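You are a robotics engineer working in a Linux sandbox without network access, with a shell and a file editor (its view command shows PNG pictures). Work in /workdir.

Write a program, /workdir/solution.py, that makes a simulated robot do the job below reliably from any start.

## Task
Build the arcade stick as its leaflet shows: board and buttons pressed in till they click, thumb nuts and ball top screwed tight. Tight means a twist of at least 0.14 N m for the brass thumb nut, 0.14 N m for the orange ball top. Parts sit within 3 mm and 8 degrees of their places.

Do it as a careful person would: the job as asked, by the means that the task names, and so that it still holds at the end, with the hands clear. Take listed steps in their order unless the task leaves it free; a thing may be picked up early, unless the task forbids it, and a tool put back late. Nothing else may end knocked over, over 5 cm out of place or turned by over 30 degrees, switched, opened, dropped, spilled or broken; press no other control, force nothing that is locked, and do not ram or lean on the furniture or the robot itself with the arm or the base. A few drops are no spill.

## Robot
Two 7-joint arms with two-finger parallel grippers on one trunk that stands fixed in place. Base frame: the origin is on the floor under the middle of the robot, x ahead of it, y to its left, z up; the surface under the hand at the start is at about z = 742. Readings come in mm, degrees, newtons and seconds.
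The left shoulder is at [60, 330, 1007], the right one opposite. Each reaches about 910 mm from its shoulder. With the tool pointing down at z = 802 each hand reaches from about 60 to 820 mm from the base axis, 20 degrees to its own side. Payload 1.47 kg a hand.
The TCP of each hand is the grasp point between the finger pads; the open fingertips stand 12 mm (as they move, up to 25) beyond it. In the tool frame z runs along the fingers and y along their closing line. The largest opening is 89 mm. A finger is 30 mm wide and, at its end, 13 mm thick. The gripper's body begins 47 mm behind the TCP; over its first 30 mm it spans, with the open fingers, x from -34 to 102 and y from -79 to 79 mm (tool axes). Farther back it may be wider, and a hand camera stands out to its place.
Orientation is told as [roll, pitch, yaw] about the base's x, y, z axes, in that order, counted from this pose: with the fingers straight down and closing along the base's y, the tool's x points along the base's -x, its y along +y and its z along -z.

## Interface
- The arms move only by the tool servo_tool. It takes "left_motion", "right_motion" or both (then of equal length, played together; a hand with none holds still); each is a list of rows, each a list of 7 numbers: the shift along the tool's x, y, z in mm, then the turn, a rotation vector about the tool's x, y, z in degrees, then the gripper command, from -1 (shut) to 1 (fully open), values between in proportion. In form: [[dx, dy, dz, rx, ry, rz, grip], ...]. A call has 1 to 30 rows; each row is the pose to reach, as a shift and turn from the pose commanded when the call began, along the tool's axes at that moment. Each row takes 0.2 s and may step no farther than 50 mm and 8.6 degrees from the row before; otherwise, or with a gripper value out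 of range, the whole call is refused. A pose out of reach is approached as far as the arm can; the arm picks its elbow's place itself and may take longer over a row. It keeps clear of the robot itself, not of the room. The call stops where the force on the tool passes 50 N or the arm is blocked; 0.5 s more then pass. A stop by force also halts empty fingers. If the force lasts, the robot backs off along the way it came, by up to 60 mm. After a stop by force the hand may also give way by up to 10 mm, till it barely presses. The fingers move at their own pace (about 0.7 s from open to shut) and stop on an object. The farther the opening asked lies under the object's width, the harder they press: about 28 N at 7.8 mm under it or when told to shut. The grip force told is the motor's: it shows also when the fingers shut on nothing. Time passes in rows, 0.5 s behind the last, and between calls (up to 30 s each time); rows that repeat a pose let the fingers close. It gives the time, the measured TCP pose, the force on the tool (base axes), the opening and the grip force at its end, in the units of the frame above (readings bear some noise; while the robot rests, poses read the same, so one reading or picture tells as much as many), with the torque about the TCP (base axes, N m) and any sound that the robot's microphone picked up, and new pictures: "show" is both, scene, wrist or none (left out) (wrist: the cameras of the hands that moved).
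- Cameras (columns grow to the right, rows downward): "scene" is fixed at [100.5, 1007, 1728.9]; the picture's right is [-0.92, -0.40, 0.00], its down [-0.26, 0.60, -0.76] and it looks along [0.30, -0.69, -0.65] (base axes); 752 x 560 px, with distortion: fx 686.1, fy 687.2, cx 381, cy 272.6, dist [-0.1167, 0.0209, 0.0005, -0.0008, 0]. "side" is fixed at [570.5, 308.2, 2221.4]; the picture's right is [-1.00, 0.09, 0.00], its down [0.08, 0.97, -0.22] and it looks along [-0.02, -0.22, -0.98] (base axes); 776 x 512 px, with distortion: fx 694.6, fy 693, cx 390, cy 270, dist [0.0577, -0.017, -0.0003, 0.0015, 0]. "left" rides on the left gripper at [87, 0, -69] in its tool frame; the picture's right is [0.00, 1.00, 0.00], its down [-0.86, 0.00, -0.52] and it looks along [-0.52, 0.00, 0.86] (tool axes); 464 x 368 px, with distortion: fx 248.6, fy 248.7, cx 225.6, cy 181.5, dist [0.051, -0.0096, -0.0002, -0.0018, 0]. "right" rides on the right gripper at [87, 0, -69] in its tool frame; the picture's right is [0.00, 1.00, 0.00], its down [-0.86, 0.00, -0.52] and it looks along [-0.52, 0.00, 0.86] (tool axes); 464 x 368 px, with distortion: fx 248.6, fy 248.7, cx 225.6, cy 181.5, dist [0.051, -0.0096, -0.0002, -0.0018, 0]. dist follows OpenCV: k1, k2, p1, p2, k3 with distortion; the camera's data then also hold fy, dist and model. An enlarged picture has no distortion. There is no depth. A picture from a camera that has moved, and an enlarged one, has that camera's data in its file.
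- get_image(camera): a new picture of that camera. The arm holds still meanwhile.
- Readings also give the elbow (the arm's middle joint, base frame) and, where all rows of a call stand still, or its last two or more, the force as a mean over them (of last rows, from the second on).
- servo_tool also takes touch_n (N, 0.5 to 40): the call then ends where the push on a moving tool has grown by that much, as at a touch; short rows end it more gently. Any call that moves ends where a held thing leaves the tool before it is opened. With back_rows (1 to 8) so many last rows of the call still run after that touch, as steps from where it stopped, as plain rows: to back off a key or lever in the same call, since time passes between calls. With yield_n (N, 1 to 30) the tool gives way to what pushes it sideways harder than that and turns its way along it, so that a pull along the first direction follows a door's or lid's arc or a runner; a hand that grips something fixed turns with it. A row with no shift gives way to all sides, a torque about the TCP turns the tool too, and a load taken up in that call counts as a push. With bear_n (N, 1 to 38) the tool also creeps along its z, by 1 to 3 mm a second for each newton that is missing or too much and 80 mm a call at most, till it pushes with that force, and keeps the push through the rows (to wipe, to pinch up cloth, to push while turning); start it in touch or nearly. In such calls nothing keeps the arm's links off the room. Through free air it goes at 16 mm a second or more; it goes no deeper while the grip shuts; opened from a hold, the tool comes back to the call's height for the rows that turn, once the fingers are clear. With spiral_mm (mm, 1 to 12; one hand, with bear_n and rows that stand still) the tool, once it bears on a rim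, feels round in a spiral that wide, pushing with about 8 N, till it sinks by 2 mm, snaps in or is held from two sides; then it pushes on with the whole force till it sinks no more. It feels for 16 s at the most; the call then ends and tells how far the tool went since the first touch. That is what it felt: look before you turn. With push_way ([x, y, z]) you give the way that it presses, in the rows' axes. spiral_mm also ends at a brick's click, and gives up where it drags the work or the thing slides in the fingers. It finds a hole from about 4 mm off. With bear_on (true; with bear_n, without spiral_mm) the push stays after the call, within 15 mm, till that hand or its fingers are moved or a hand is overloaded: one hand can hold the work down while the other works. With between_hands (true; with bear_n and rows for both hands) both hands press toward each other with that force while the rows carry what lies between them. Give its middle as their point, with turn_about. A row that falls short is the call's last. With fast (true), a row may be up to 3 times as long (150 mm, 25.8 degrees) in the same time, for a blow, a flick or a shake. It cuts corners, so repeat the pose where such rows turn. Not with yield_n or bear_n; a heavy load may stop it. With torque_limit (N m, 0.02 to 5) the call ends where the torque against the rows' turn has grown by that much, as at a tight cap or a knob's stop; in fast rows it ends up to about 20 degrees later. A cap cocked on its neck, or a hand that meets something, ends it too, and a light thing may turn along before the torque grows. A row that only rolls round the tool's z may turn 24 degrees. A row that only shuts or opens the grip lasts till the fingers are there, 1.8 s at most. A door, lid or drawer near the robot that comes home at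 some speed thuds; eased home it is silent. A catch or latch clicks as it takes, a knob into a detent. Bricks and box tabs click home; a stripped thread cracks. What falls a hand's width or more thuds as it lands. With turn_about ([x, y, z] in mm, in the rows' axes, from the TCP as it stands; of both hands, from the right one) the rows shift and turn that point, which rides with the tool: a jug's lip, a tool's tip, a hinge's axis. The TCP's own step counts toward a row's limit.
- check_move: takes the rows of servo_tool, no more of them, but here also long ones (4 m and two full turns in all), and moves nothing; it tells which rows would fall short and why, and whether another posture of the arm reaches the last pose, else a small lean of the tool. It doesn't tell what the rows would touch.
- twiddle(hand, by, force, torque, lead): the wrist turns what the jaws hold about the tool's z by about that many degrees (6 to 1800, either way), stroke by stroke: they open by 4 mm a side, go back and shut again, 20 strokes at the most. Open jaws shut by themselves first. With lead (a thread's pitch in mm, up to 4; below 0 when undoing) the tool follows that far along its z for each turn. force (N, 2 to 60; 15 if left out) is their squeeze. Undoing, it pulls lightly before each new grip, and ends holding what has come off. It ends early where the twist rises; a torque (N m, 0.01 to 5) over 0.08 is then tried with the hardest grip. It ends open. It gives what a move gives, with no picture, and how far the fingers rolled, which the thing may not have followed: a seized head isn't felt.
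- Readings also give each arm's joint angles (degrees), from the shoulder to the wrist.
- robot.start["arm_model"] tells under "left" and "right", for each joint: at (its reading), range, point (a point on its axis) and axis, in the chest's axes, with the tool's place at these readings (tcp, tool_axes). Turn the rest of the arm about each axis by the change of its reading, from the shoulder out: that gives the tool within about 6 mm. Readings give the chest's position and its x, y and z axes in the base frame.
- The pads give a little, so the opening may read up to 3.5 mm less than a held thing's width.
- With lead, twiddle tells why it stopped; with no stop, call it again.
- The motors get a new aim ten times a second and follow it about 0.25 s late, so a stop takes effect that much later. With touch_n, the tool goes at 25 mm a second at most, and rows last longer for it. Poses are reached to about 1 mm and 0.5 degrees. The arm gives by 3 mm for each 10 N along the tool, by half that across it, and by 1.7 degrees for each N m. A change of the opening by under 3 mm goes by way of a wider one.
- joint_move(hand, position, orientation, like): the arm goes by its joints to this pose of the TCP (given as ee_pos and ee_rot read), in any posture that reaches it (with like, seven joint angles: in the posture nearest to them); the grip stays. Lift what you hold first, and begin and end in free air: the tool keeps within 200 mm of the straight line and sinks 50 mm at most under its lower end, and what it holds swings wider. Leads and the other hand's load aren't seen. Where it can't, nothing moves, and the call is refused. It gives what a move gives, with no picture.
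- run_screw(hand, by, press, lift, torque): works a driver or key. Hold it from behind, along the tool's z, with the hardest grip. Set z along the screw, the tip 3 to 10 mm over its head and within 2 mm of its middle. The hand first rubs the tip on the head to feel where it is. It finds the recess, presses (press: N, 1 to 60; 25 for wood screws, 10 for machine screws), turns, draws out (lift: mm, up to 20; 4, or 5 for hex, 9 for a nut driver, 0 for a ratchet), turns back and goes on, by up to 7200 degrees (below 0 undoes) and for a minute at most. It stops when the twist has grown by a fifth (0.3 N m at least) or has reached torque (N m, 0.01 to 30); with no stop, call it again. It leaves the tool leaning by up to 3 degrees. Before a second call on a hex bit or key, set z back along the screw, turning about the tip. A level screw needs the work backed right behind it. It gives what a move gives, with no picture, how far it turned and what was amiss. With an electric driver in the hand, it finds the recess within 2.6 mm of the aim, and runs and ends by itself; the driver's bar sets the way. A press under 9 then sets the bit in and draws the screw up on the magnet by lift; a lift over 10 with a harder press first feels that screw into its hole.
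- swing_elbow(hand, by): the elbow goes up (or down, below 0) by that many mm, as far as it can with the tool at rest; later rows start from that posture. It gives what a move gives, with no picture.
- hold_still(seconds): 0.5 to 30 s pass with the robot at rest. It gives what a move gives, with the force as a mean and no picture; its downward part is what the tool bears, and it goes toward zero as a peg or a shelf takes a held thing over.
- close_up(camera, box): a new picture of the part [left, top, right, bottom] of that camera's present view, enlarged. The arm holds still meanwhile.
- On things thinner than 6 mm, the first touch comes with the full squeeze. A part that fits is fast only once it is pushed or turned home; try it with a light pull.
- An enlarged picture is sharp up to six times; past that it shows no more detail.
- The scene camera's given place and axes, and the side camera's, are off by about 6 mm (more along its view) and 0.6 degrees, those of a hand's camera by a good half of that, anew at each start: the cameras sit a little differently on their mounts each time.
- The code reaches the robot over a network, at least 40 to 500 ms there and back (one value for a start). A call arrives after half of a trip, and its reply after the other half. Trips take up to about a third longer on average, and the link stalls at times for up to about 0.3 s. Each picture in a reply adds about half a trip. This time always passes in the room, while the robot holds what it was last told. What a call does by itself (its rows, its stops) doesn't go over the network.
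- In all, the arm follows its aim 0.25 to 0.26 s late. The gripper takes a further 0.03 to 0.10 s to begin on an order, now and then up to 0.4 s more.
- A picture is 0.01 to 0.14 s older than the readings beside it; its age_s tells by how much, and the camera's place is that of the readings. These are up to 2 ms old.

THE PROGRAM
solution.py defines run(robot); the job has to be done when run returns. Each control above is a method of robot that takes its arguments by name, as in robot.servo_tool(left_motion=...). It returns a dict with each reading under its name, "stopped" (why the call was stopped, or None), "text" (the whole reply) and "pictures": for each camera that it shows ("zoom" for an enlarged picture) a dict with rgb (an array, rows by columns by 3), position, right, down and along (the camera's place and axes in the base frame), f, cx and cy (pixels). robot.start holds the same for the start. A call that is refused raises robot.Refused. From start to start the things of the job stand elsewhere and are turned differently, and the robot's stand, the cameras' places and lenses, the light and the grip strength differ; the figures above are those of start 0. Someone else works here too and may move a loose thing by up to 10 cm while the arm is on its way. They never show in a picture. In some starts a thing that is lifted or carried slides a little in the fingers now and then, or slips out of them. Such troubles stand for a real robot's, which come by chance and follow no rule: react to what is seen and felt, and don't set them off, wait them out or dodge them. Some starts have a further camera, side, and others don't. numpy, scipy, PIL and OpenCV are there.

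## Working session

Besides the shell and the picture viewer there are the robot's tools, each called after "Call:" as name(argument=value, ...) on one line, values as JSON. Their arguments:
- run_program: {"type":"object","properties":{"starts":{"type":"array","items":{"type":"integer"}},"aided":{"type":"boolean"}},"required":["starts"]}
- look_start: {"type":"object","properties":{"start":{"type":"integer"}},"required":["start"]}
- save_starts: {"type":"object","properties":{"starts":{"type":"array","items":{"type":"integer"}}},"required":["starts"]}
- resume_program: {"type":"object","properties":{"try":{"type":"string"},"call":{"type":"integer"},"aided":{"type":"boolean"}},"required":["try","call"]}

Start 0 reads:
t: 0.0
left_ee_pos: [434.7, 158.7, 1065.8]
left_ee_rot: [0.0, 0.0, 0.0]
left_force: [0.2, 0.4, 0.0]
left_ft_torque: [0.01, 0.02, -0.02]
left_opening: 88.8
left_grip_force: 0.1
left_joint angles: [39.9, -13.4, -13.5, 114.4, -3.2, 78.7, -152.6]
left_elbow: [52.5, 350.5, 1302.8]
right_ee_pos: [443.2, -134.2, 1028.1]
right_ee_rot: [0.0, 0.0, 0.0]
right_force: [-0.5, -0.6, 0.2]
right_ft_torque: [-0.04, 0.02, -0.03]
right_opening: 88.8
right_grip_force: 0.1
right_joint angles: [54.6, -10.4, -25.4, 116.9, -4.7, 72.6, -149.0]
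right_elbow: [74.5, -347.1, 1303.5]
chest position: [0.0, -0.0, 1007.1]
chest axes: [[1.0, 0.0, 0.0], [0.0, 1.0, 0.0], [0.0, 0.0, 1.0]]
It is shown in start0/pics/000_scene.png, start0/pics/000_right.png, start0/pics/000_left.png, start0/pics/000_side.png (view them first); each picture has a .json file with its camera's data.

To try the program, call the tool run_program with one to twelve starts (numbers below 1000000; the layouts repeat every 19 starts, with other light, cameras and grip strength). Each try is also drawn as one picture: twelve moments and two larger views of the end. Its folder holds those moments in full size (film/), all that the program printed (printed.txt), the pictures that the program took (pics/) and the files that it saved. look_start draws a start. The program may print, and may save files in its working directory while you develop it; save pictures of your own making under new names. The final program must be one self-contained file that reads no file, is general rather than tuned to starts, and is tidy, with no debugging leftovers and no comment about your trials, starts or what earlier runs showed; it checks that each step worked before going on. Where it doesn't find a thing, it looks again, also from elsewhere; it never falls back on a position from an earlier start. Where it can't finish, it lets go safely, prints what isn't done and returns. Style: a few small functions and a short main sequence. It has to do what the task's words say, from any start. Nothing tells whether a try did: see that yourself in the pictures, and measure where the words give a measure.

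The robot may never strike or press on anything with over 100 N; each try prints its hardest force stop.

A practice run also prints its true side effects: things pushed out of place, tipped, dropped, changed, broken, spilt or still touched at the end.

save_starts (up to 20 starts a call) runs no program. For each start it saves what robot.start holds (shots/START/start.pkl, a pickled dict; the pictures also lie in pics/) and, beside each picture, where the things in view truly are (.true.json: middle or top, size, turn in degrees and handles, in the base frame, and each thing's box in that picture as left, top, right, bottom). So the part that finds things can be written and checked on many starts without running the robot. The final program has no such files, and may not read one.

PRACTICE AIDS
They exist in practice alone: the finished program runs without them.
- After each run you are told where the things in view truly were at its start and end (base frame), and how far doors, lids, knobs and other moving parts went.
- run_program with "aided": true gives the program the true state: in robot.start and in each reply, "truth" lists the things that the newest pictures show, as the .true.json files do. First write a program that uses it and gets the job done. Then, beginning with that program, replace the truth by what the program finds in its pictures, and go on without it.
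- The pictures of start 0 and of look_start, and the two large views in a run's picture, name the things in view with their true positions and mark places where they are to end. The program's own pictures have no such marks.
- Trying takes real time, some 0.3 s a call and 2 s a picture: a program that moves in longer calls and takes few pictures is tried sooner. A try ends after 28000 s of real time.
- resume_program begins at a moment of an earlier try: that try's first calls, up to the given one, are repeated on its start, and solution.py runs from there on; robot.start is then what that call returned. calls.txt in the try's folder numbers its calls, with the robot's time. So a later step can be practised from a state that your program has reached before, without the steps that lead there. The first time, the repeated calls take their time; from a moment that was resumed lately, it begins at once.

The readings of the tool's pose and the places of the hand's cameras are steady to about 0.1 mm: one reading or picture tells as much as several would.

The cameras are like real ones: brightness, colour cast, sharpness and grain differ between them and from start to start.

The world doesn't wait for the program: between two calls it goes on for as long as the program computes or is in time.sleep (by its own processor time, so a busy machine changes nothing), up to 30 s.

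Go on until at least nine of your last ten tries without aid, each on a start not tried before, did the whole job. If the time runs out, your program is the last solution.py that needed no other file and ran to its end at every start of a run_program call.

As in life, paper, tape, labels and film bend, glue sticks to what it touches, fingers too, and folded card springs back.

```bash
cd /workdir; ls -laR . | head -50; cat start0/pics/*.json; nproc; free -g; python3 -c "import cv2, scipy, numpy; print(cv2.__version__, scipy.__version__, numpy.__version__)"
```

```text
.:
total 16
drwxr-xr-x  4 agent agent 4096 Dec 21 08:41 .
drwxr-xr-x 22 root  root  4096 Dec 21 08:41 ..
drwxr-xr-x  2 agent agent 4096 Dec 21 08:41 pics
drwxr-xr-x  3 agent agent 4096 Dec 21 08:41 start0

./pics:
total 8
drwxr-xr-x 2 agent agent 4096 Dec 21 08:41 .
drwxr-xr-x 4 agent agent 4096 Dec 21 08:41 ..

./start0:
total 12
drwxr-xr-x 3 agent agent 4096 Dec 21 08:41 .
drwxr-xr-x 4 agent agent 4096 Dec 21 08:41 ..
drwxr-xr-x 2 agent agent 4096 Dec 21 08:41 pics

./start0/pics:
total 1660
drwxr-xr-x 2 agent agent   4096 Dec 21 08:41 .
drwxr-xr-x 3 agent agent   4096 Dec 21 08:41 ..
-rw-r--r-- 1 agent agent    274 Jan  1  1970 000_left.json
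-rw-r--r-- 1 agent agent 262808 Jan  1  1970 000_left.png
-rw-r--r-- 1 agent agent    275 Jan  1  1970 000_right.json
-rw-r--r-- 1 agent agent 256219 Jan  1  1970 000_right.png
-rw-r--r-- 1 agent agent    277 Jan  1  1970 000_scene.json
-rw-r--r-- 1 agent agent 620089 Jan  1  1970 000_scene.png
-rw-r--r-- 1 agent agent    274 Jan  1  1970 000_side.json
-rw-r--r-- 1 agent agent 527649 Jan  1  1970 000_side.png
{"position": [348.0, 158.4, 1136.0], "right": [0.0012, 1.0, -0.0013], "down": [0.8564, -0.0003, 0.5164], "along": [0.5164, -0.0017, -0.8564], "f": 248.6, "cx": 225.6, "cy": 181.5, "fy": 248.7, "dist": [0.051, -0.0096, -0.0002, -0.0018, 0], "model": "radial", "age_s": 0.014}{"position": [356.7, -134.7, 1097.0], "right": [0.0011, 1.0, -0.0012], "down": [0.8564, -0.0003, 0.5163], "along": [0.5163, -0.0016, -0.8564], "f": 248.6, "cx": 225.6, "cy": 181.5, "fy": 248.7, "dist": [0.051, -0.0096, -0.0002, -0.0018, 0], "model": "radial", "age_s": 0.014}{"position": [100.5, 1007.0, 1728.9], "right": [-0.9172, -0.3984, 0.0], "down": [-0.2601, 0.5988, -0.7575], "along": [0.3018, -0.6948, -0.6528], "f": 686.1, "cx": 381.0, "cy": 272.6, "fy": 687.2, "dist": [-0.1167, 0.0209, 0.0005, -0.0008, 0], "model": "radial", "age_s": 0.035}{"position": [570.5, 308.2, 2221.4], "right": [-0.9963, 0.0863, 0.0], "down": [0.0842, 0.9721, -0.2189], "along": [-0.0189, -0.2181, -0.9758], "f": 694.6, "cx": 390.0, "cy": 270.0, "fy": 693.0, "dist": [0.0577, -0.017, -0.0003, 0.0015, 0], "model": "radial", "age_s": 0.046}2
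               total        used        free      shared  buff/cache   available
Mem:               3           0           3           0           0           3
Swap:              0           0           0
4.12.0 1.16.1 2.3.5
```

View /workdir/start0/pics/000_scene.png

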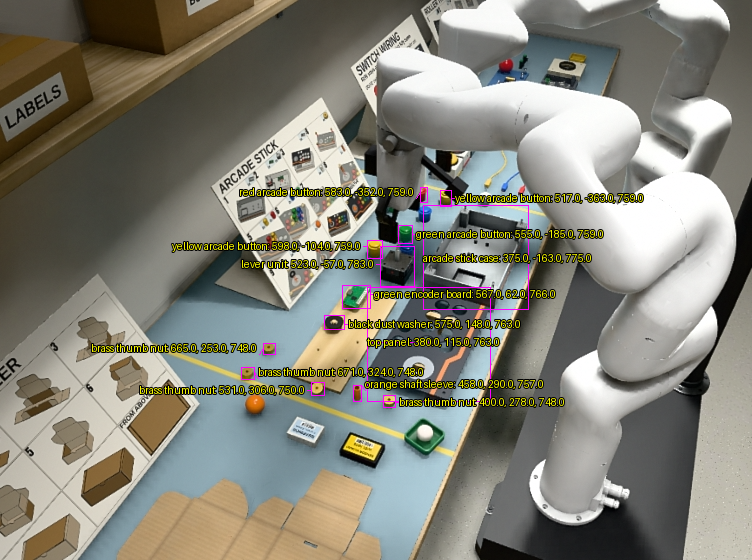

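View /workdir/start0/pics/000_side.png

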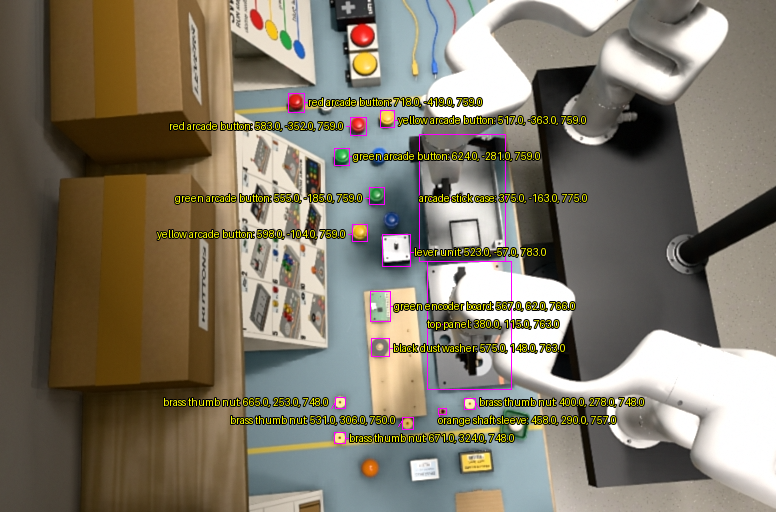

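View /workdir/start0/pics/000_left.png

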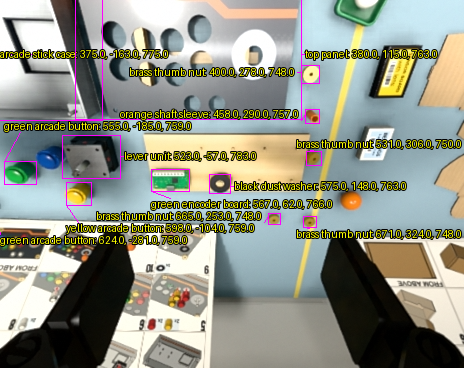

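View /workdir/start0/pics/000_right.png

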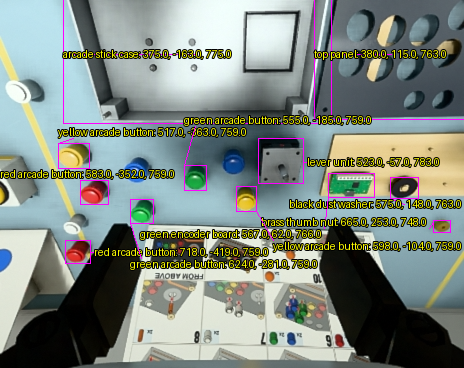

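Call:
save_starts(starts=[0,1,2,3,4,5,6,7,8,9,10,11,12,13,14,15,16,17,18])

```text
shots/0: start.pkl, pics/000_scene.true.json, pics/000_right.true.json, pics/000_left.true.json, pics/000_side.true.json
shots/1: start.pkl, pics/000_scene.true.json, pics/000_right.true.json, pics/000_left.true.json, pics/000_side.true.json
shots/2: start.pkl, pics/000_scene.true.json, pics/000_right.true.json, pics/000_left.true.json, pics/000_side.true.json
shots/3: start.pkl, pics/000_scene.true.json, pics/000_right.true.json, pics/000_left.true.json, pics/000_side.true.json
shots/4: start.pkl, pics/000_scene.true.json, pics/000_right.true.json, pics/000_left.true.json, pics/000_side.true.json
shots/5: start.pkl, pics/000_scene.true.json, pics/000_right.true.json, pics/000_left.true.json, pics/000_side.true.json
shots/6: start.pkl, pics/000_scene.true.json, pics/000_right.true.json, pics/000_left.true.json, pics/000_side.true.json
shots/7: start.pkl, pics/000_scene.true.json, pics/000_right.true.json, pics/000_left.true.json, pics/000_side.true.json
shots/8: start.pkl, pics/000_scene.true.json, pics/000_right.true.json, pics/000_left.true.json, pics/000_side.true.json
shots/9: start.pkl, pics/000_scene.true.json, pics/000_right.true.json, pics/000_left.true.json, pics/000_side.true.json
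shots/10: start.pkl, pics/000_scene.true.json, pics/000_right.true.json, pics/000_left.true.json, pics/000_side.true.json
shots/11: start.pkl, pics/000_scene.true.json, pics/000_right.true.json, pics/000_left.true.json, pics/000_side.true.json
shots/12: start.pkl, pics/000_scene.true.json, pics/000_right.true.json, pics/000_left.true.json, pics/000_side.true.json
shots/13: start.pkl, pics/000_scene.true.json, pics/000_right.true.json, pics/000_left.true.json, pics/000_side.true.json
shots/14: start.pkl, pics/000_scene.true.json, pics/000_right.true.json, pics/000_left.true.json, pics/000_side.true.json
shots/15: start.pkl, pics/000_scene.true.json, pics/000_right.true.json, pics/000_left.true.json, pics/000_side.true.json
shots/16: start.pkl, pics/000_scene.true.json, pics/000_right.true.json, pics/000_left.true.json, pics/000_side.true.json
shots/17: start.pkl, pics/000_scene.true.json, pics/000_right.true.json, pics/000_left.true.json, pics/000_side.true.json
shots/18: start.pkl, pics/000_scene.true.json, pics/000_right.true.json, pics/000_left.true.json, pics/000_side.true.json
```

```bash
cd /workdir; ls shots/0 shots/0/pics pics; cat shots/0/pics/000_side.true.json; echo; python3 -c "
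import pickle
d=pickle.load(open('shots/0/start.pkl','rb'))
for k,v in d.items():
    if k=='pictures':
        for c,p in v.items(): print(c,{a:(b if a!='rgb' else b.shape) for a,b in p.items()})
    else: print(k,v)
"
```

```text
pics:

shots/0:
pics
start.pkl

shots/0/pics:
000_left.json
000_left.png
000_left.true.json
000_right.json
000_right.png
000_right.true.json
000_scene.json
000_scene.png
000_scene.true.json
000_side.json
000_side.png
000_side.true.json
{"time_s": 0.0, "things": [{"name": "arcade stick case", "centre": [375.0, -163.0, 775.0], "size": [260.0, 160.0, 66.0], "yaw": -90.0, "tilt": 0, "foot_top_z": [742.0, 808.0], "box": [419, 134, 505, 261]}, {"name": "lever unit", "centre": [523.0, -57.0, 783.0], "size": [56.0, 56.0, 82.0], "yaw": -90.0, "tilt": 0, "foot_top_z": [742.0, 824.0], "box": [382, 234, 410, 266]}, {"name": "top panel", "centre": [380.0, 115.0, 763.0], "size": [260.0, 160.0, 3.0], "yaw": -90.0, "tilt": 0, "foot_top_z": [762.0, 765.0], "box": [427, 261, 511, 389]}, {"name": "orange shaft sleeve", "centre": [458.0, 290.0, 757.0], "size": [13.0, 12.0, 29.0], "yaw": 15.0, "tilt": 0, "foot_top_z": [742.0, 771.0], "box": [438, 408, 446, 414]}, {"name": "black dust washer", "centre": [575.0, 148.0, 763.0], "size": [38.0, 38.0, 2.0], "yaw": 90.0, "tilt": 0, "foot_top_z": [762.0, 764.0], "box": [371, 338, 389, 356]}, {"name": "green encoder board", "centre": [567.0, 62.0, 766.0], "size": [62.0, 38.0, 9.0], "yaw": -90.0, "tilt": 0, "foot_top_z": [762.0, 771.0], "box": [370, 291, 390, 321]}, {"name": "brass thumb nut", "centre": [665.0, 253.0, 748.0], "size": [22.0, 22.0, 12.0], "yaw": 161.0, "tilt": 0, "foot_top_z": [742.0, 754.0], "box": [335, 397, 345, 408]}, {"name": "brass thumb nut", "centre": [531.0, 306.0, 750.0], "size": [22.0, 22.0, 12.0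], "yaw": 68.0, "tilt": 19, "foot_top_z": [739.0, 760.0], "box": [402, 417, 413, 429]}, {"name": "brass thumb nut", "centre": [400.0, 278.0, 748.0], "size": [22.0, 22.0, 12.0], "yaw": -171.0, "tilt": 0, "foot_top_z": [742.0, 754.0], "box": [464, 398, 475, 409]}, {"name": "brass thumb nut", "centre": [671.0, 324.0, 748.0], "size": [22.0, 22.0, 12.0], "yaw": -62.0, "tilt": 0, "foot_top_z": [742.0, 754.0], "box": [334, 432, 345, 443]}, {"name": "red arcade button", "centre": [718.0, -419.0, 759.0], "size": [33.0, 33.0, 33.0], "yaw": 163.0, "tilt": 0, "foot_top_z": [742.0, 775.0], "box": [288, 93, 304, 112]}, {"name": "red arcade button", "centre": [583.0, -352.0, 759.0], "size": [33.0, 33.0, 33.0], "yaw": -109.0, "tilt": 0, "foot_top_z": [742.0, 775.0], "box": [350, 117, 366, 135]}, {"name": "yellow arcade button", "centre": [598.0, -104.0, 759.0], "size": [33.0, 33.0, 33.0], "yaw": 165.0, "tilt": 0, "foot_top_z": [742.0, 775.0], "box": [352, 224, 367, 241]}, {"name": "yellow arcade button", "centre": [517.0, -363.0, 759.0], "size": [33.0, 33.0, 33.0], "yaw": 47.0, "tilt": 0, "foot_top_z": [742.0, 775.0], "box": [380, 110, 394, 127]}, {"name": "green arcade button", "centre": [555.0, -185.0, 759.0], "size": [33.0, 33.0, 33.0], "yaw": 87.0, "tilt": 0, "foot_top_z": [742.0, 775.0], "box": [369, 187, 384, 204]}, {"name": "green arcade button", "centre": [624.0, -281.0, 759.0], "size": [33.0, 33.0, 33.0], "yaw": -156.0, "tilt": 0, "foot_top_z": [742.0, 775.0], "box": [334, 148, 349, 165]}]}
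stopped None
text t: 0.0
left_ee_pos: [434.7, 158.7, 1065.8]
left_ee_rot: [0.0, 0.0, 0.0]
left_force: [0.2, 0.4, 0.0]
left_ft_torque: [0.01, 0.02, -0.02]
left_opening: 88.8
left_grip_force: 0.1
left_joint angles: [39.9, -13.4, -13.5, 114.4, -3.2, 78.7, -152.6]
left_elbow: [52.5, 350.5, 1302.8]
right_ee_pos: [443.2, -134.2, 1028.1]
right_ee_rot: [0.0, 0.0, 0.0]
right_force: [-0.5, -0.6, 0.2]
right_ft_torque: [-0.04, 0.02, -0.03]
right_opening: 88.8
right_grip_force: 0.1
right_joint angles: [54.6, -10.4, -25.4, 116.9, -4.7, 72.6, -149.0]
right_elbow: [74.5, -347.1, 1303.5]
chest position: [0.0, -0.0, 1007.1]
chest axes: [[1.0, 0.0, 0.0], [0.0, 1.0, 0.0], [0.0, 0.0, 1.0]]
t 0.0
left_ee_pos [434.7, 158.7, 1065.8]
left_ee_rot [0.0, 0.0, 0.0]
left_force [0.2, 0.4, 0.0]
left_ft_torque [0.01, 0.02, -0.02]
left_opening 88.8
left_grip_force 0.1
left_joint angles [39.9, -13.4, -13.5, 114.4, -3.2, 78.7, -152.6]
left_elbow [52.5, 350.5, 1302.8]
right_ee_pos [443.2, -134.2, 1028.1]
right_ee_rot [0.0, 0.0, 0.0]
right_force [-0.5, -0.6, 0.2]
right_ft_torque [-0.04, 0.02, -0.03]
right_opening 88.8
right_grip_force 0.1
right_joint angles [54.6, -10.4, -25.4, 116.9, -4.7, 72.6, -149.0]
right_elbow [74.5, -347.1, 1303.5]
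chest position [0.0, -0.0, 1007.1]
chest axes [[1.0, 0.0, 0.0], [0.0, 1.0, 0.0], [0.0, 0.0, 1.0]]
scene {'position': array([ 100.5, 1007. , 1728.9]), 'right': array([-0.9172, -0.3984,  0.    ]), 'down': array([-0.2601,  0.5988, -0.7575]), 'along': array([ 0.3018, -0.6948, -0.6528]), 'f': 686.1, 'cx': 381.0, 'cy': 272.6, 'fy': 687.2, 'dist': array([-0.1167,  0.0209,  0.0005, -0.0008,  0.    ]), 'model': 'radial', 'age_s': 0.035, 'rgb': (560, 752, 3)}
right {'position': array([ 356.7, -134.7, 1097. ]), 'right': array([ 0.0011,  1.    , -0.0012]), 'down': array([ 8.564e-01, -3.000e-04,  5.163e-01]), 'along': array([ 0.5163, -0.0016, -0.8564]), 'f': 248.6, 'cx': 225.6, 'cy': 181.5, 'fy': 248.7, 'dist': array([ 0.051 , -0.0096, -0.0002, -0.0018,  0.    ]), 'model': 'radial', 'age_s': 0.014, 'rgb': (368, 464, 3)}
left {'position': array([ 348. ,  158.4, 1136. ]), 'right': array([ 0.0012,  1.    , -0.0013]), 'down': array([ 8.564e-01, -3.000e-04,  5.164e-01]), 'along': array([ 0.5164, -0.0017, -0.8564]), 'f': 248.6, 'cx': 225.6, 'cy': 181.5, 'fy': 248.7, 'dist': array([ 0.051 , -0.0096, -0.0002, -0.0018,  0.    ]), 'model': 'radial', 'age_s': 0.014, 'rgb': (368, 464, 3)}
side {'position': array([ 570.5,  308.2, 2221.4]), 'right': array([-0.9963,  0.0863,  0.    ]), 'down': array([ 0.0842,  0.9721, -0.2189]), 'along': array([-0.0189, -0.2181, -0.9758]), 'f': 694.6, 'cx': 390.0, 'cy': 270.0, 'fy': 693.0, 'dist': array([ 0.0577, -0.017 , -0.0003,  0.0015,  0.    ]), 'model': 'radial', 'age_s': 0.046, 'rgb': (512, 776, 3)}
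arm_model {'left': {'at': [39.91, -13.44, -13.49, 114.42, -3.17, 78.68, -152.6], 'range': [[-175.0, 175.0], [-116.0, 118.0], [-175.0, 175.0], [-3.0, 181.0], [-175.0, 175.0], [-95.0, 178.0], [-175.0, 175.0]], 'point': [[60.0, 330.0, 0.0], [60.0, 330.0, 0.0], [7.8, 373.7, 285.0], [53.7, 351.2, 296.8], [367.3, 193.5, 305.5], [367.3, 193.5, 305.5], [434.8, 158.5, 208.5]], 'axis': [[0.0, 0.0, -1.0], [0.6416, 0.7671, 0.0], [0.1783, -0.1491, -0.9726], [0.4499, 0.8915, -0.0542], [-0.8705, 0.4512, 0.1963], [0.4602, 0.8878, 0.0], [0.0, 0.0, 1.0]], 'slides': [False, False, False, False, False, False, False], 'tcp': [434.8, 158.5, 58.7], 'tool_axes': [[-1.0, -0.0001, 0.0], [-0.0001, 1.0, 0.0], [0.0, 0.0, -1.0]]}, 'right': {'at': [54.6, -10.42, -25.35, 116.91, -4.65, 72.59, -148.99], 'range': [[-175.0, 175.0], [-116.0, 118.0], [-175.0, 175.0], [-3.0, 181.0], [-175.0, 175.0], [-95.0, 178.0], [-175.0, 175.0]], 'point': [[60.0, -330.0, 0.0], [60.0, -330.0, 0.0], [29.3, -373.2, 288.2], [74.6, -348.2, 296.7], [377.8, -173.3, 267.9], [377.8, -173.3, 267.9], [442.9, -134.1, 170.9]], 'axis': [[0.0, 0.0, 1.0], [-0.8151, 0.5793, 0.0], [-0.1048, -0.1475, 0.9835], [-0.4927, 0.8668, 0.0775], [0.8178, 0.4916, -0.2993], [-0.5152, 0.8571, 0.0001], [-0.0001, 0.0, -1.0]], 'slides': [False, False, False, False, False, False, False], 'tcp': [442.9, -134.1, 21.1], 'tool_axes': [[-1.0, 0.0, 0.0001], [0.0, 1.0, 0.0], [-0.0001, 0.0, -1.0]]}}
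```

```bash
cd /workdir; python3 -c "
import json,glob
for s in range(19):
    seen={}
    for c in ['side','scene','left','right']:
        try: t=json.load(open(f'shots/{s}/pics/000_{c}.true.json'))
        except: print('no',c); continue
        for th in t['things']:
            seen[(th['name'],tuple(th['centre']))]=th
    print('== start',s)
    for k,th in sorted(seen.items()):
        print('  ',th['name'],th['centre'],th['size'],th['yaw'],th['tilt'],th['foot_top_z'],{a:b for a,b in th.items() if a not in ('name','centre','size','yaw','tilt','foot_top_z','box')})
" | head -150
```

```text
== start 0
   arcade stick case [375.0, -163.0, 775.0] [260.0, 160.0, 66.0] -90.0 0 [742.0, 808.0] {}
   black dust washer [575.0, 148.0, 763.0] [38.0, 38.0, 2.0] 90.0 0 [762.0, 764.0] {}
   brass thumb nut [400.0, 278.0, 748.0] [22.0, 22.0, 12.0] -171.0 0 [742.0, 754.0] {}
   brass thumb nut [531.0, 306.0, 750.0] [22.0, 22.0, 12.0] 68.0 19 [739.0, 760.0] {}
   brass thumb nut [665.0, 253.0, 748.0] [22.0, 22.0, 12.0] 161.0 0 [742.0, 754.0] {}
   brass thumb nut [671.0, 324.0, 748.0] [22.0, 22.0, 12.0] -62.0 0 [742.0, 754.0] {}
   green arcade button [555.0, -185.0, 759.0] [33.0, 33.0, 33.0] 87.0 0 [742.0, 775.0] {}
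   green arcade button [624.0, -281.0, 759.0] [33.0, 33.0, 33.0] -156.0 0 [742.0, 775.0] {}
   green encoder board [567.0, 62.0, 766.0] [62.0, 38.0, 9.0] -90.0 0 [762.0, 771.0] {}
   lever unit [523.0, -57.0, 783.0] [56.0, 56.0, 82.0] -90.0 0 [742.0, 824.0] {}
   orange shaft sleeve [458.0, 290.0, 757.0] [13.0, 12.0, 29.0] 15.0 0 [742.0, 771.0] {}
   red arcade button [583.0, -352.0, 759.0] [33.0, 33.0, 33.0] -109.0 0 [742.0, 775.0] {}
   red arcade button [718.0, -419.0, 759.0] [33.0, 33.0, 33.0] 163.0 0 [742.0, 775.0] {}
   top panel [380.0, 115.0, 763.0] [260.0, 160.0, 3.0] -90.0 0 [762.0, 765.0] {}
   yellow arcade button [517.0, -363.0, 759.0] [33.0, 33.0, 33.0] 47.0 0 [742.0, 775.0] {}
   yellow arcade button [598.0, -104.0, 759.0] [33.0, 33.0, 33.0] 165.0 0 [742.0, 775.0] {}
== start 1
   arcade stick case [342.0, -184.0, 775.0] [260.0, 160.0, 66.0] -94.0 0 [742.0, 808.0] {}
   black dust washer [525.0, 148.0, 763.0] [38.0, 38.0, 2.0] 90.0 0 [762.0, 764.0] {}
   brass thumb nut [350.0, 315.0, 748.0] [22.0, 22.0, 12.0] 138.0 0 [742.0, 754.0] {}
   brass thumb nut [511.0, -109.0, 748.0] [22.0, 22.0, 12.0] 28.0 0 [742.0, 754.0] {}
   brass thumb nut [560.0, 327.0, 748.0] [22.0, 22.0, 12.0] -42.0 0 [742.0, 754.0] {}
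   brass thumb nut [599.0, 243.0, 748.0] [22.0, 22.0, 12.0] -108.0 0 [742.0, 754.0] {}
   green arcade button [389.0, -380.0, 759.0] [33.0, 33.0, 33.0] -67.0 0 [742.0, 775.0] {}
   green arcade button [585.0, -54.0, 759.0] [33.0, 33.0, 33.0] -59.0 0 [742.0, 775.0] {}
   green encoder board [517.0, 62.0, 766.0] [62.0, 38.0, 9.0] -90.0 0 [762.0, 771.0] {}
   lever unit [483.0, -36.0, 783.0] [56.0, 56.0, 82.0] -85.0 0 [742.0, 824.0] {}
   orange shaft sleeve [422.0, 10.0, 757.0] [13.0, 12.0, 29.0] -39.0 0 [742.0, 771.0] {}
   red arcade button [538.0, -197.0, 759.0] [33.0, 33.0, 33.0] -152.0 0 [742.0, 775.0] {}
   red arcade button [545.0, -264.0, 759.0] [33.0, 33.0, 33.0] 100.0 0 [742.0, 775.0] {}
   top panel [305.0, 109.0, 763.0] [260.0, 160.0, 3.0] -85.0 0 [762.0, 765.0] {}
   yellow arcade button [450.0, -439.0, 759.0] [33.0, 33.0, 33.0] 61.0 0 [742.0, 775.0] {}
   yellow arcade button [464.0, -111.0, 759.0] [33.0, 33.0, 33.0] 90.0 0 [742.0, 775.0] {}
== start 2
   arcade stick case [384.0, -181.0, 775.0] [260.0, 160.0, 66.0] -88.0 0 [742.0, 808.0] {}
   black dust washer [575.0, 148.0, 763.0] [38.0, 38.0, 2.0] 90.0 0 [762.0, 764.0] {}
   brass thumb nut [563.0, 409.0, 748.0] [22.0, 22.0, 12.0] -149.0 0 [742.0, 754.0] {}
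   brass thumb nut [581.0, -119.0, 748.0] [22.0, 22.0, 12.0] 37.0 0 [742.0, 754.0] {}
   brass thumb nut [639.0, 164.0, 748.0] [22.0, 22.0, 12.0] 18.0 0 [742.0, 754.0] {}
   brass thumb nut [652.0, 311.0, 748.0] [22.0, 22.0, 12.0] -88.0 0 [742.0, 754.0] {}
   green arcade button [418.0, -390.0, 759.0] [33.0, 33.0, 33.0] 169.0 0 [742.0, 775.0] {}
   green arcade button [517.0, -98.0, 759.0] [33.0, 33.0, 33.0] -160.0 0 [742.0, 775.0] {}
   green encoder board [567.0, 62.0, 766.0] [62.0, 38.0, 9.0] -90.0 0 [762.0, 771.0] {}
   lever unit [539.0, -21.0, 783.0] [56.0, 56.0, 82.0] -90.0 0 [742.0, 824.0] {}
   orange shaft sleeve [635.0, -6.0, 757.0] [13.0, 12.0, 29.0] 22.0 0 [742.0, 771.0] {}
   red arcade button [607.0, -185.0, 759.0] [33.0, 33.0, 33.0] 79.0 0 [742.0, 775.0] {}
   red arcade button [694.0, -240.0, 759.0] [33.0, 33.0, 33.0] 152.0 0 [742.0, 775.0] {}
   top panel [358.0, 116.0, 763.0] [260.0, 160.0, 3.0] -99.0 0 [762.0, 765.0] {}
   yellow arcade button [517.0, -336.0, 759.0] [33.0, 33.0, 33.0] -93.0 0 [742.0, 775.0] {}
   yellow arcade button [517.0, -174.0, 759.0] [33.0, 33.0, 33.0] 143.0 0 [742.0, 775.0] {}
== start 3
   arcade stick case [376.0, -121.0, 775.0] [260.0, 160.0, 66.0] -91.0 0 [742.0, 808.0] {}
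   black dust washer [575.0, 248.0, 763.0] [38.0, 38.0, 2.0] 90.0 0 [762.0, 764.0] {}
   brass thumb nut [435.0, 364.0, 748.0] [22.0, 22.0, 12.0] -167.0 0 [742.0, 754.0] {}
   brass thumb nut [586.0, 384.0, 756.0] [22.0, 22.0, 12.0] 150.0 0 [750.0, 762.0] {}
   brass thumb nut [620.0, 338.0, 748.0] [22.0, 22.0, 12.0] 112.0 0 [742.0, 754.0] {}
   brass thumb nut [631.0, 204.0, 748.0] [22.0, 22.0, 12.0] -57.0 0 [742.0, 754.0] {}
   green arcade button [630.0, -197.0, 759.0] [33.0, 33.0, 33.0] -99.0 0 [742.0, 775.0] {}
   green arcade button [679.0, -311.0, 759.0] [33.0, 33.0, 33.0] 113.0 0 [742.0, 775.0] {}
   green encoder board [567.0, 162.0, 766.0] [62.0, 38.0, 9.0] -90.0 0 [762.0, 771.0] {}
   lever unit [546.0, -116.0, 783.0] [56.0, 56.0, 82.0] 4.0 0 [742.0, 824.0] {}
   orange shaft sleeve [494.0, 177.0, 765.0] [13.0, 12.0, 29.0] -83.0 0 [750.0, 779.0] {}
   red arcade button [500.0, 75.0, 759.0] [33.0, 33.0, 33.0] -69.0 0 [742.0, 775.0] {}
   red arcade button [625.0, -112.0, 759.0] [33.0, 33.0, 33.0] 78.0 0 [742.0, 775.0] {}
   top panel [348.0, 173.0, 763.0] [260.0, 160.0, 3.0] -98.0 0 [762.0, 765.0] {}
   yellow arcade button [442.0, -309.0, 759.0] [33.0, 33.0, 33.0] -6.0 0 [742.0, 775.0] {}
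   yellow arcade button [587.0, -16.0, 759.0] [33.0, 33.0, 33.0] -35.0 0 [742.0, 775.0] {}
== start 4
   arcade stick case [465.0, -231.0, 775.0] [260.0, 160.0, 66.0] -94.0 0 [742.0, 808.0] {}
   black dust washer [675.0, 98.0, 763.0] [38.0, 38.0, 2.0] 90.0 0 [762.0, 764.0] {}
   brass thumb nut [612.0, 294.0, 748.0] [22.0, 22.0, 12.0] -157.0 0 [742.0, 754.0] {}
   brass thumb nut [622.0, 163.0, 756.0] [22.0, 22.0, 12.0] -92.0 0 [750.0, 762.0] {}
   brass thumb nut [744.0, 136.0, 748.0] [22.0, 22.0, 12.0] -30.0 0 [742.0, 754.0] {}
   brass thumb nut [766.0, 226.0, 748.0] [22.0, 22.0, 12.0] 154.0 0 [742.0, 754.0] {}
   green arcade button [656.0, -337.0, 759.0] [33.0, 33.0, 33.0] 40.0 0 [742.0, 775.0] {}
   green arcade button [730.0, -401.0, 759.0] [33.0, 33.0, 33.0] 11.0 0 [742.0, 775.0] {}
   green encoder board [667.0, 12.0, 766.0] [62.0, 38.0, 9.0] -90.0 0 [762.0, 771.0] {}
   lever unit [635.0, -82.0, 783.0] [56.0, 56.0, 82.0] -112.0 0 [742.0, 824.0] {}
   orange shaft sleeve [518.0, 253.0, 757.0] [13.0, 12.0, 29.0] 149.0 0 [742.0, 771.0] {}
   red arcade button [741.0, 31.0, 759.0] [33.0, 33.0, 33.0] -81.0 0 [742.0, 775.0] {}
   red arcade button [826.0, -306.0, 759.0] [33.0, 33.0, 33.0] 44.0 0 [742.0, 775.0] {}
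   top panel [449.0, 94.0, 763.0] [260.0, 160.0, 3.0] -90.0 0 [762.0, 765.0] {}
   yellow arcade button [517.0, -421.0, 759.0] [33.0, 33.0, 33.0] -78.0 0 [742.0, 775.0] {}
   yellow arcade button [640.0, -267.0, 759.0] [33.0, 33.0, 33.0] 49.0 0 [742.0, 775.0] {}
== start 5
   arcade stick case [363.0, -236.0, 775.0] [260.0, 160.0, 66.0] 85.0 0 [742.0, 808.0] {}
   black dust washer [569.0, 111.0, 763.0] [38.0, 38.0, 2.0] 91.0 0 [762.0, 764.0] {}
   brass thumb nut [509.0, 118.0, 756.0] [22.0, 22.0, 12.0] 93.0 0 [750.0, 762.0] {}
   brass thumb nut [556.0, 199.0, 756.0] [22.0, 22.0, 12.0] 33.0 0 [750.0, 762.0] {}
   brass thumb nut [626.0, 131.0, 748.0] [22.0, 22.0, 12.0] -84.0 0 [742.0, 754.0] {}
   brass thumb nut [689.0, 220.0, 748.0] [22.0, 22.0, 12.0] -116.0 0 [742.0, 754.0] {}
   green arcade button [540.0, -403.0, 759.0] [33.0, 33.0, 33.0] 83.0 0 [742.0, 775.0] {}
   green arcade button [632.0, -170.0, 759.0] [33.0, 33.0, 33.0] 98.0 0 [742.0, 775.0] {}
   green encoder board [562.0, 24.0, 766.0] [62.0, 38.0, 9.0] -89.0 0 [762.0, 771.0] {}
   lever unit [518.0, -98.0, 783.0] [56.0, 56.0, 82.0] -6.0 0 [742.0, 824.0] {}
   orange shaft sleeve [522.0, 21.0, 765.0] [13.0, 12.0, 29.0] 65.0 0 [750.0, 779.0] {}
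   red arcade button [633.0, -506.0, 759.0] [33.0, 33.0, 33.0] 13.0 0 [742.0, 775.0] {}
   red arcade button [709.0, -367.0, 759.0] [33.0, 33.0, 33.0] -57.0 0 [742.0, 775.0] {}
   top panel [382.0, 64.0, 763.0] [260.0, 160.0, 3.0] -90.0 0 [762.0, 765.0] {}
   yellow arcade button [561.0, -179.0, 759.0] [33.0, 33.0, 33.0] 85.0 0 [742.0, 775.0] {}
   yellow arcade button [606.0, -437.0, 759.0] [33.0, 33.0, 33.0] -112.0 0 [742.0, 775.0] {}
== start 6
   arcade stick case [424.0, -134.0, 775.0] [260.0, 160.0, 66.0] -93.0 0 [742.0, 808.0] {}
   black dust washer [625.0, 198.0, 763.0] [38.0, 38.0, 2.0] 90.0 0 [762.0, 764.0] {}
   brass thumb nut [614.0, 282.0, 756.0] [22.0, 22.0, 12.0] 17.0 0 [750.0, 762.0] {}
   brass thumb nut [636.0, 381.0, 748.0] [22.0, 22.0, 12.0] -127.0 0 [742.0, 754.0] {}
   brass thumb nut [702.0, 197.0, 748.0] [22.0, 22.0, 12.0] -22.0 0 [742.0, 754.0] {}
   brass thumb nut [726.0, 292.0, 748.0] [22.0, 22.0, 12.0] 174.0 0 [742.0, 754.0] {}
   green arcade button [556.0, -294.0, 759.0] [33.0, 33.0, 33.0] -103.0 0 [742.0, 775.0] {}
   green arcade button [730.0, -295.0, 759.0] [33.0, 33.0, 33.0] 117.0 0 [742.0, 775.0] {}
   green encoder board [617.0, 112.0, 766.0] [62.0, 38.0, 9.0] -90.0 0 [762.0, 771.0] {}
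   lever unit [664.0, -39.0, 783.0] [56.0, 56.0, 82.0] -85.0 0 [742.0, 824.0] {}
   orange shaft sleeve [621.0, 244.0, 765.0] [13.0, 12.0, 29.0] 177.0 0 [750.0, 779.0] {}
   red arcade button [655.0, -119.0, 759.0] [33.0, 33.0, 33.0] -171.0 0 [742.0, 775.0] {}
   red arcade button [707.0, -191.0, 759.0] [33.0, 33.0, 33.0] -101.0 0 [742.0, 775.0] {}
   top panel [419.0, 203.0, 763.0] [260.0, 160.0, 3.0] -85.0 0 [762.0, 765.0] {}
   yellow arcade button [569.0, -223.0, 759.0] [33.0, 33.0, 33.0] 36.0 0 [742.0, 775.0] {}
   yellow arcade button [571.0, -33.0, 759.0] [33.0, 33.0, 33.0] -179.0 0 [742.0, 775.0] {}
== start 7
   arcade stick case [375.0, -125.0, 775.0] [260.0, 160.0, 66.0] -87.0 0 [742.0, 808.0] {}
   black dust washer [575.0, 198.0, 763.0] [38.0, 38.0, 2.0] 90.0 0 [762.0, 764.0] {}
   brass thumb nut [444.0, 373.0, 748.0] [22.0, 22.0, 12.0] -71.0 0 [742.0, 754.0] {}
   brass thumb nut [559.0, -48.0, 748.0] [22.0, 22.0, 12.0] 118.0 0 [742.0, 754.0] {}
   brass thumb nut [614.0, 375.0, 748.0] [22.0, 22.0, 12.0] 98.0 0 [742.0, 754.0] {}
   brass thumb nut [650.0, 288.0, 748.0] [22.0, 22.0, 12.0] 36.0 0 [742.0, 754.0] {}
   green arcade button [492.0, -298.0, 759.0] [33.0, 33.0, 33.0] -47.0 0 [742.0, 775.0] {}
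   green arcade button [579.0, -112.0, 759.0] [33.0, 33.0, 33.0] 172.0 0 [742.0, 775.0] {}
   green encoder board [567.0, 112.0, 766.0] [62.0, 38.0, 9.0] -90.0 0 [762.0, 771.0] {}
   lever unit [518.0, 22.0, 783.0] [56.0, 56.0, 82.0] 104.0 0 [742.0, 824.0] {}
   orange shaft sleeve [714.0, 293.0, 757.0] [13.0, 12.0, 29.0] -4.0 0 [742.0, 771.0] {}
   red arcade button [573.0, -249.0, 759.0] [33.0, 33.0, 33.0] 99.0 0 [742.0, 775.0] {}
   red arcade button [628.0, -34.0, 759.0] [33.0, 33.0, 33.0] -147.0 0 [742.0, 775.0] {}
   top panel [385.0, 194.0, 763.0] [260.0, 160.0, 3.0] -90.0 0 [762.0, 765.0] {}
   yellow arcade button [585.0, -363.0, 759.0] [33.0, 33.0, 33.0] 119.0 0 [742.0, 775.0] {}
   yellow arcade button [635.0, -165.0, 759.0] [33.0, 33.0, 33.0] -24.0 0 [742.0, 775.0] {}
== start 8
   arcade stick case [407.0, -296.0, 775.0] [260.0, 160.0, 66.0] -89.0 0 [742.0, 808.0] {}
   black dust washer [625.0, 48.0, 763.0] [38.0, 38.0, 2.0] 90.0 0 [762.0, 764.0] {}
   brass thumb nut [502.0, 184.0, 748.0] [22.0, 22.0, 12.0] 71.0 0 [742.0, 754.0] {}
   brass thumb nut [510.0, 235.0, 748.0] [22.0, 22.0, 12.0] 66.0 0 [742.0, 754.0] {}
   brass thumb nut [648.0, 108.0, 756.0] [22.0, 22.0, 12.0] 30.0 0 [750.0, 762.0] {}
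   brass thumb nut [755.0, 157.0, 748.0] [22.0, 22.0, 12.0] 46.0 0 [742.0, 754.0] {}
   green arcade button [563.0, -497.0, 759.0] [33.0, 33.0, 33.0] 165.0 0 [742.0, 775.0] {}
   green arcade button [586.0, -225.0, 759.0] [33.0, 33.0, 33.0] -153.0 0 [742.0, 775.0] {}
   green encoder board [617.0, -38.0, 766.0] [62.0, 38.0, 9.0] -90.0 0 [762.0, 771.0] {}
   lever unit [592.0, -121.0, 783.0] [56.0, 56.0, 82.0] -86.0 0 [742.0, 824.0] {}
   orange shaft sleeve [629.0, 260.0, 757.0] [13.0, 12.0, 29.0] 127.0 0 [742.0, 771.0] {}
   red arcade button [402.0, -508.0, 759.0] [33.0, 33.0, 33.0] 81.0 0 [742.0, 775.0] {}
   red arcade button [576.0, -314.0, 759.0] [33.0, 33.0, 33.0] 136.0 0 [742.0, 775.0] {}Traceback (most recent call last):
  File "<string>", line 12, in <module>
    print('  ',th['name'],th['centre'],th['size'],th['yaw'],th['tilt'],th['foot_top_z'],{a:b for a,b in th.items() if a not in ('name','centre','size','yaw','tilt','foot_top_z','box')})
    ~~~~~^^^^^^^^^^^^^^^^^^^^^^^^^^^^^^^^^^^^^^^^^^^^^^^^^^^^^^^^^^^^^^^^^^^^^^^^^^^^^^^^^^^^^^^^^^^^^^^^^^^^^^^^^^^^^^^^^^^^^^^^^^^^^^^^^^^^^^^^^^^^^^^^^^^^^^^^^^^^^^^^^^^^^^^^^^^^^^^^
BrokenPipeError: [Errno 32] Broken pipe
```

```bash
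cd /workdir; mkdir -p v; python3 -c "
import cv2,numpy as np,os
for c in ['scene','side']:
    ims=[]
    for s in range(19):
        p=f'shots/{s}/pics/000_{c}.png'
        if os.path.exists(p):
            im=cv2.imread(p); print(s,c,im.shape)
            im=cv2.resize(im,(660,480)); cv2.putText(im,str(s),(5,25),0,1,(0,0,255),2); ims.append(im)
    for k in range(0,len(ims),6):
        g=ims[k:k+6]
        while len(g)<6: g.append(np.zeros_like(ims[0]))
        cv2.imwrite(f'v/{c}{k//6}.png',np.vstack([np.hstack(g[:3]),np.hstack(g[3:])]))
"
```

```text
0 scene (560, 752, 3)
1 scene (560, 752, 3)
2 scene (560, 752, 3)
3 scene (560, 752, 3)
4 scene (560, 752, 3)
5 scene (560, 752, 3)
6 scene (560, 752, 3)
7 scene (560, 752, 3)
8 scene (560, 752, 3)
9 scene (560, 752, 3)
10 scene (560, 752, 3)
11 scene (560, 752, 3)
12 scene (560, 752, 3)
13 scene (560, 752, 3)
14 scene (560, 752, 3)
15 scene (560, 752, 3)
16 scene (560, 752, 3)
17 scene (560, 752, 3)
18 scene (560, 752, 3)
0 side (512, 776, 3)
1 side (512, 776, 3)
2 side (512, 776, 3)
3 side (512, 776, 3)
4 side (512, 776, 3)
5 side (512, 776, 3)
6 side (512, 776, 3)
7 side (512, 776, 3)
8 side (512, 776, 3)
9 side (512, 776, 3)
10 side (512, 776, 3)
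11 side (512, 776, 3)
12 side (512, 776, 3)
13 side (512, 776, 3)
14 side (512, 776, 3)
15 side (512, 776, 3)
16 side (512, 776, 3)
17 side (512, 776, 3)
18 side (512, 776, 3)
```

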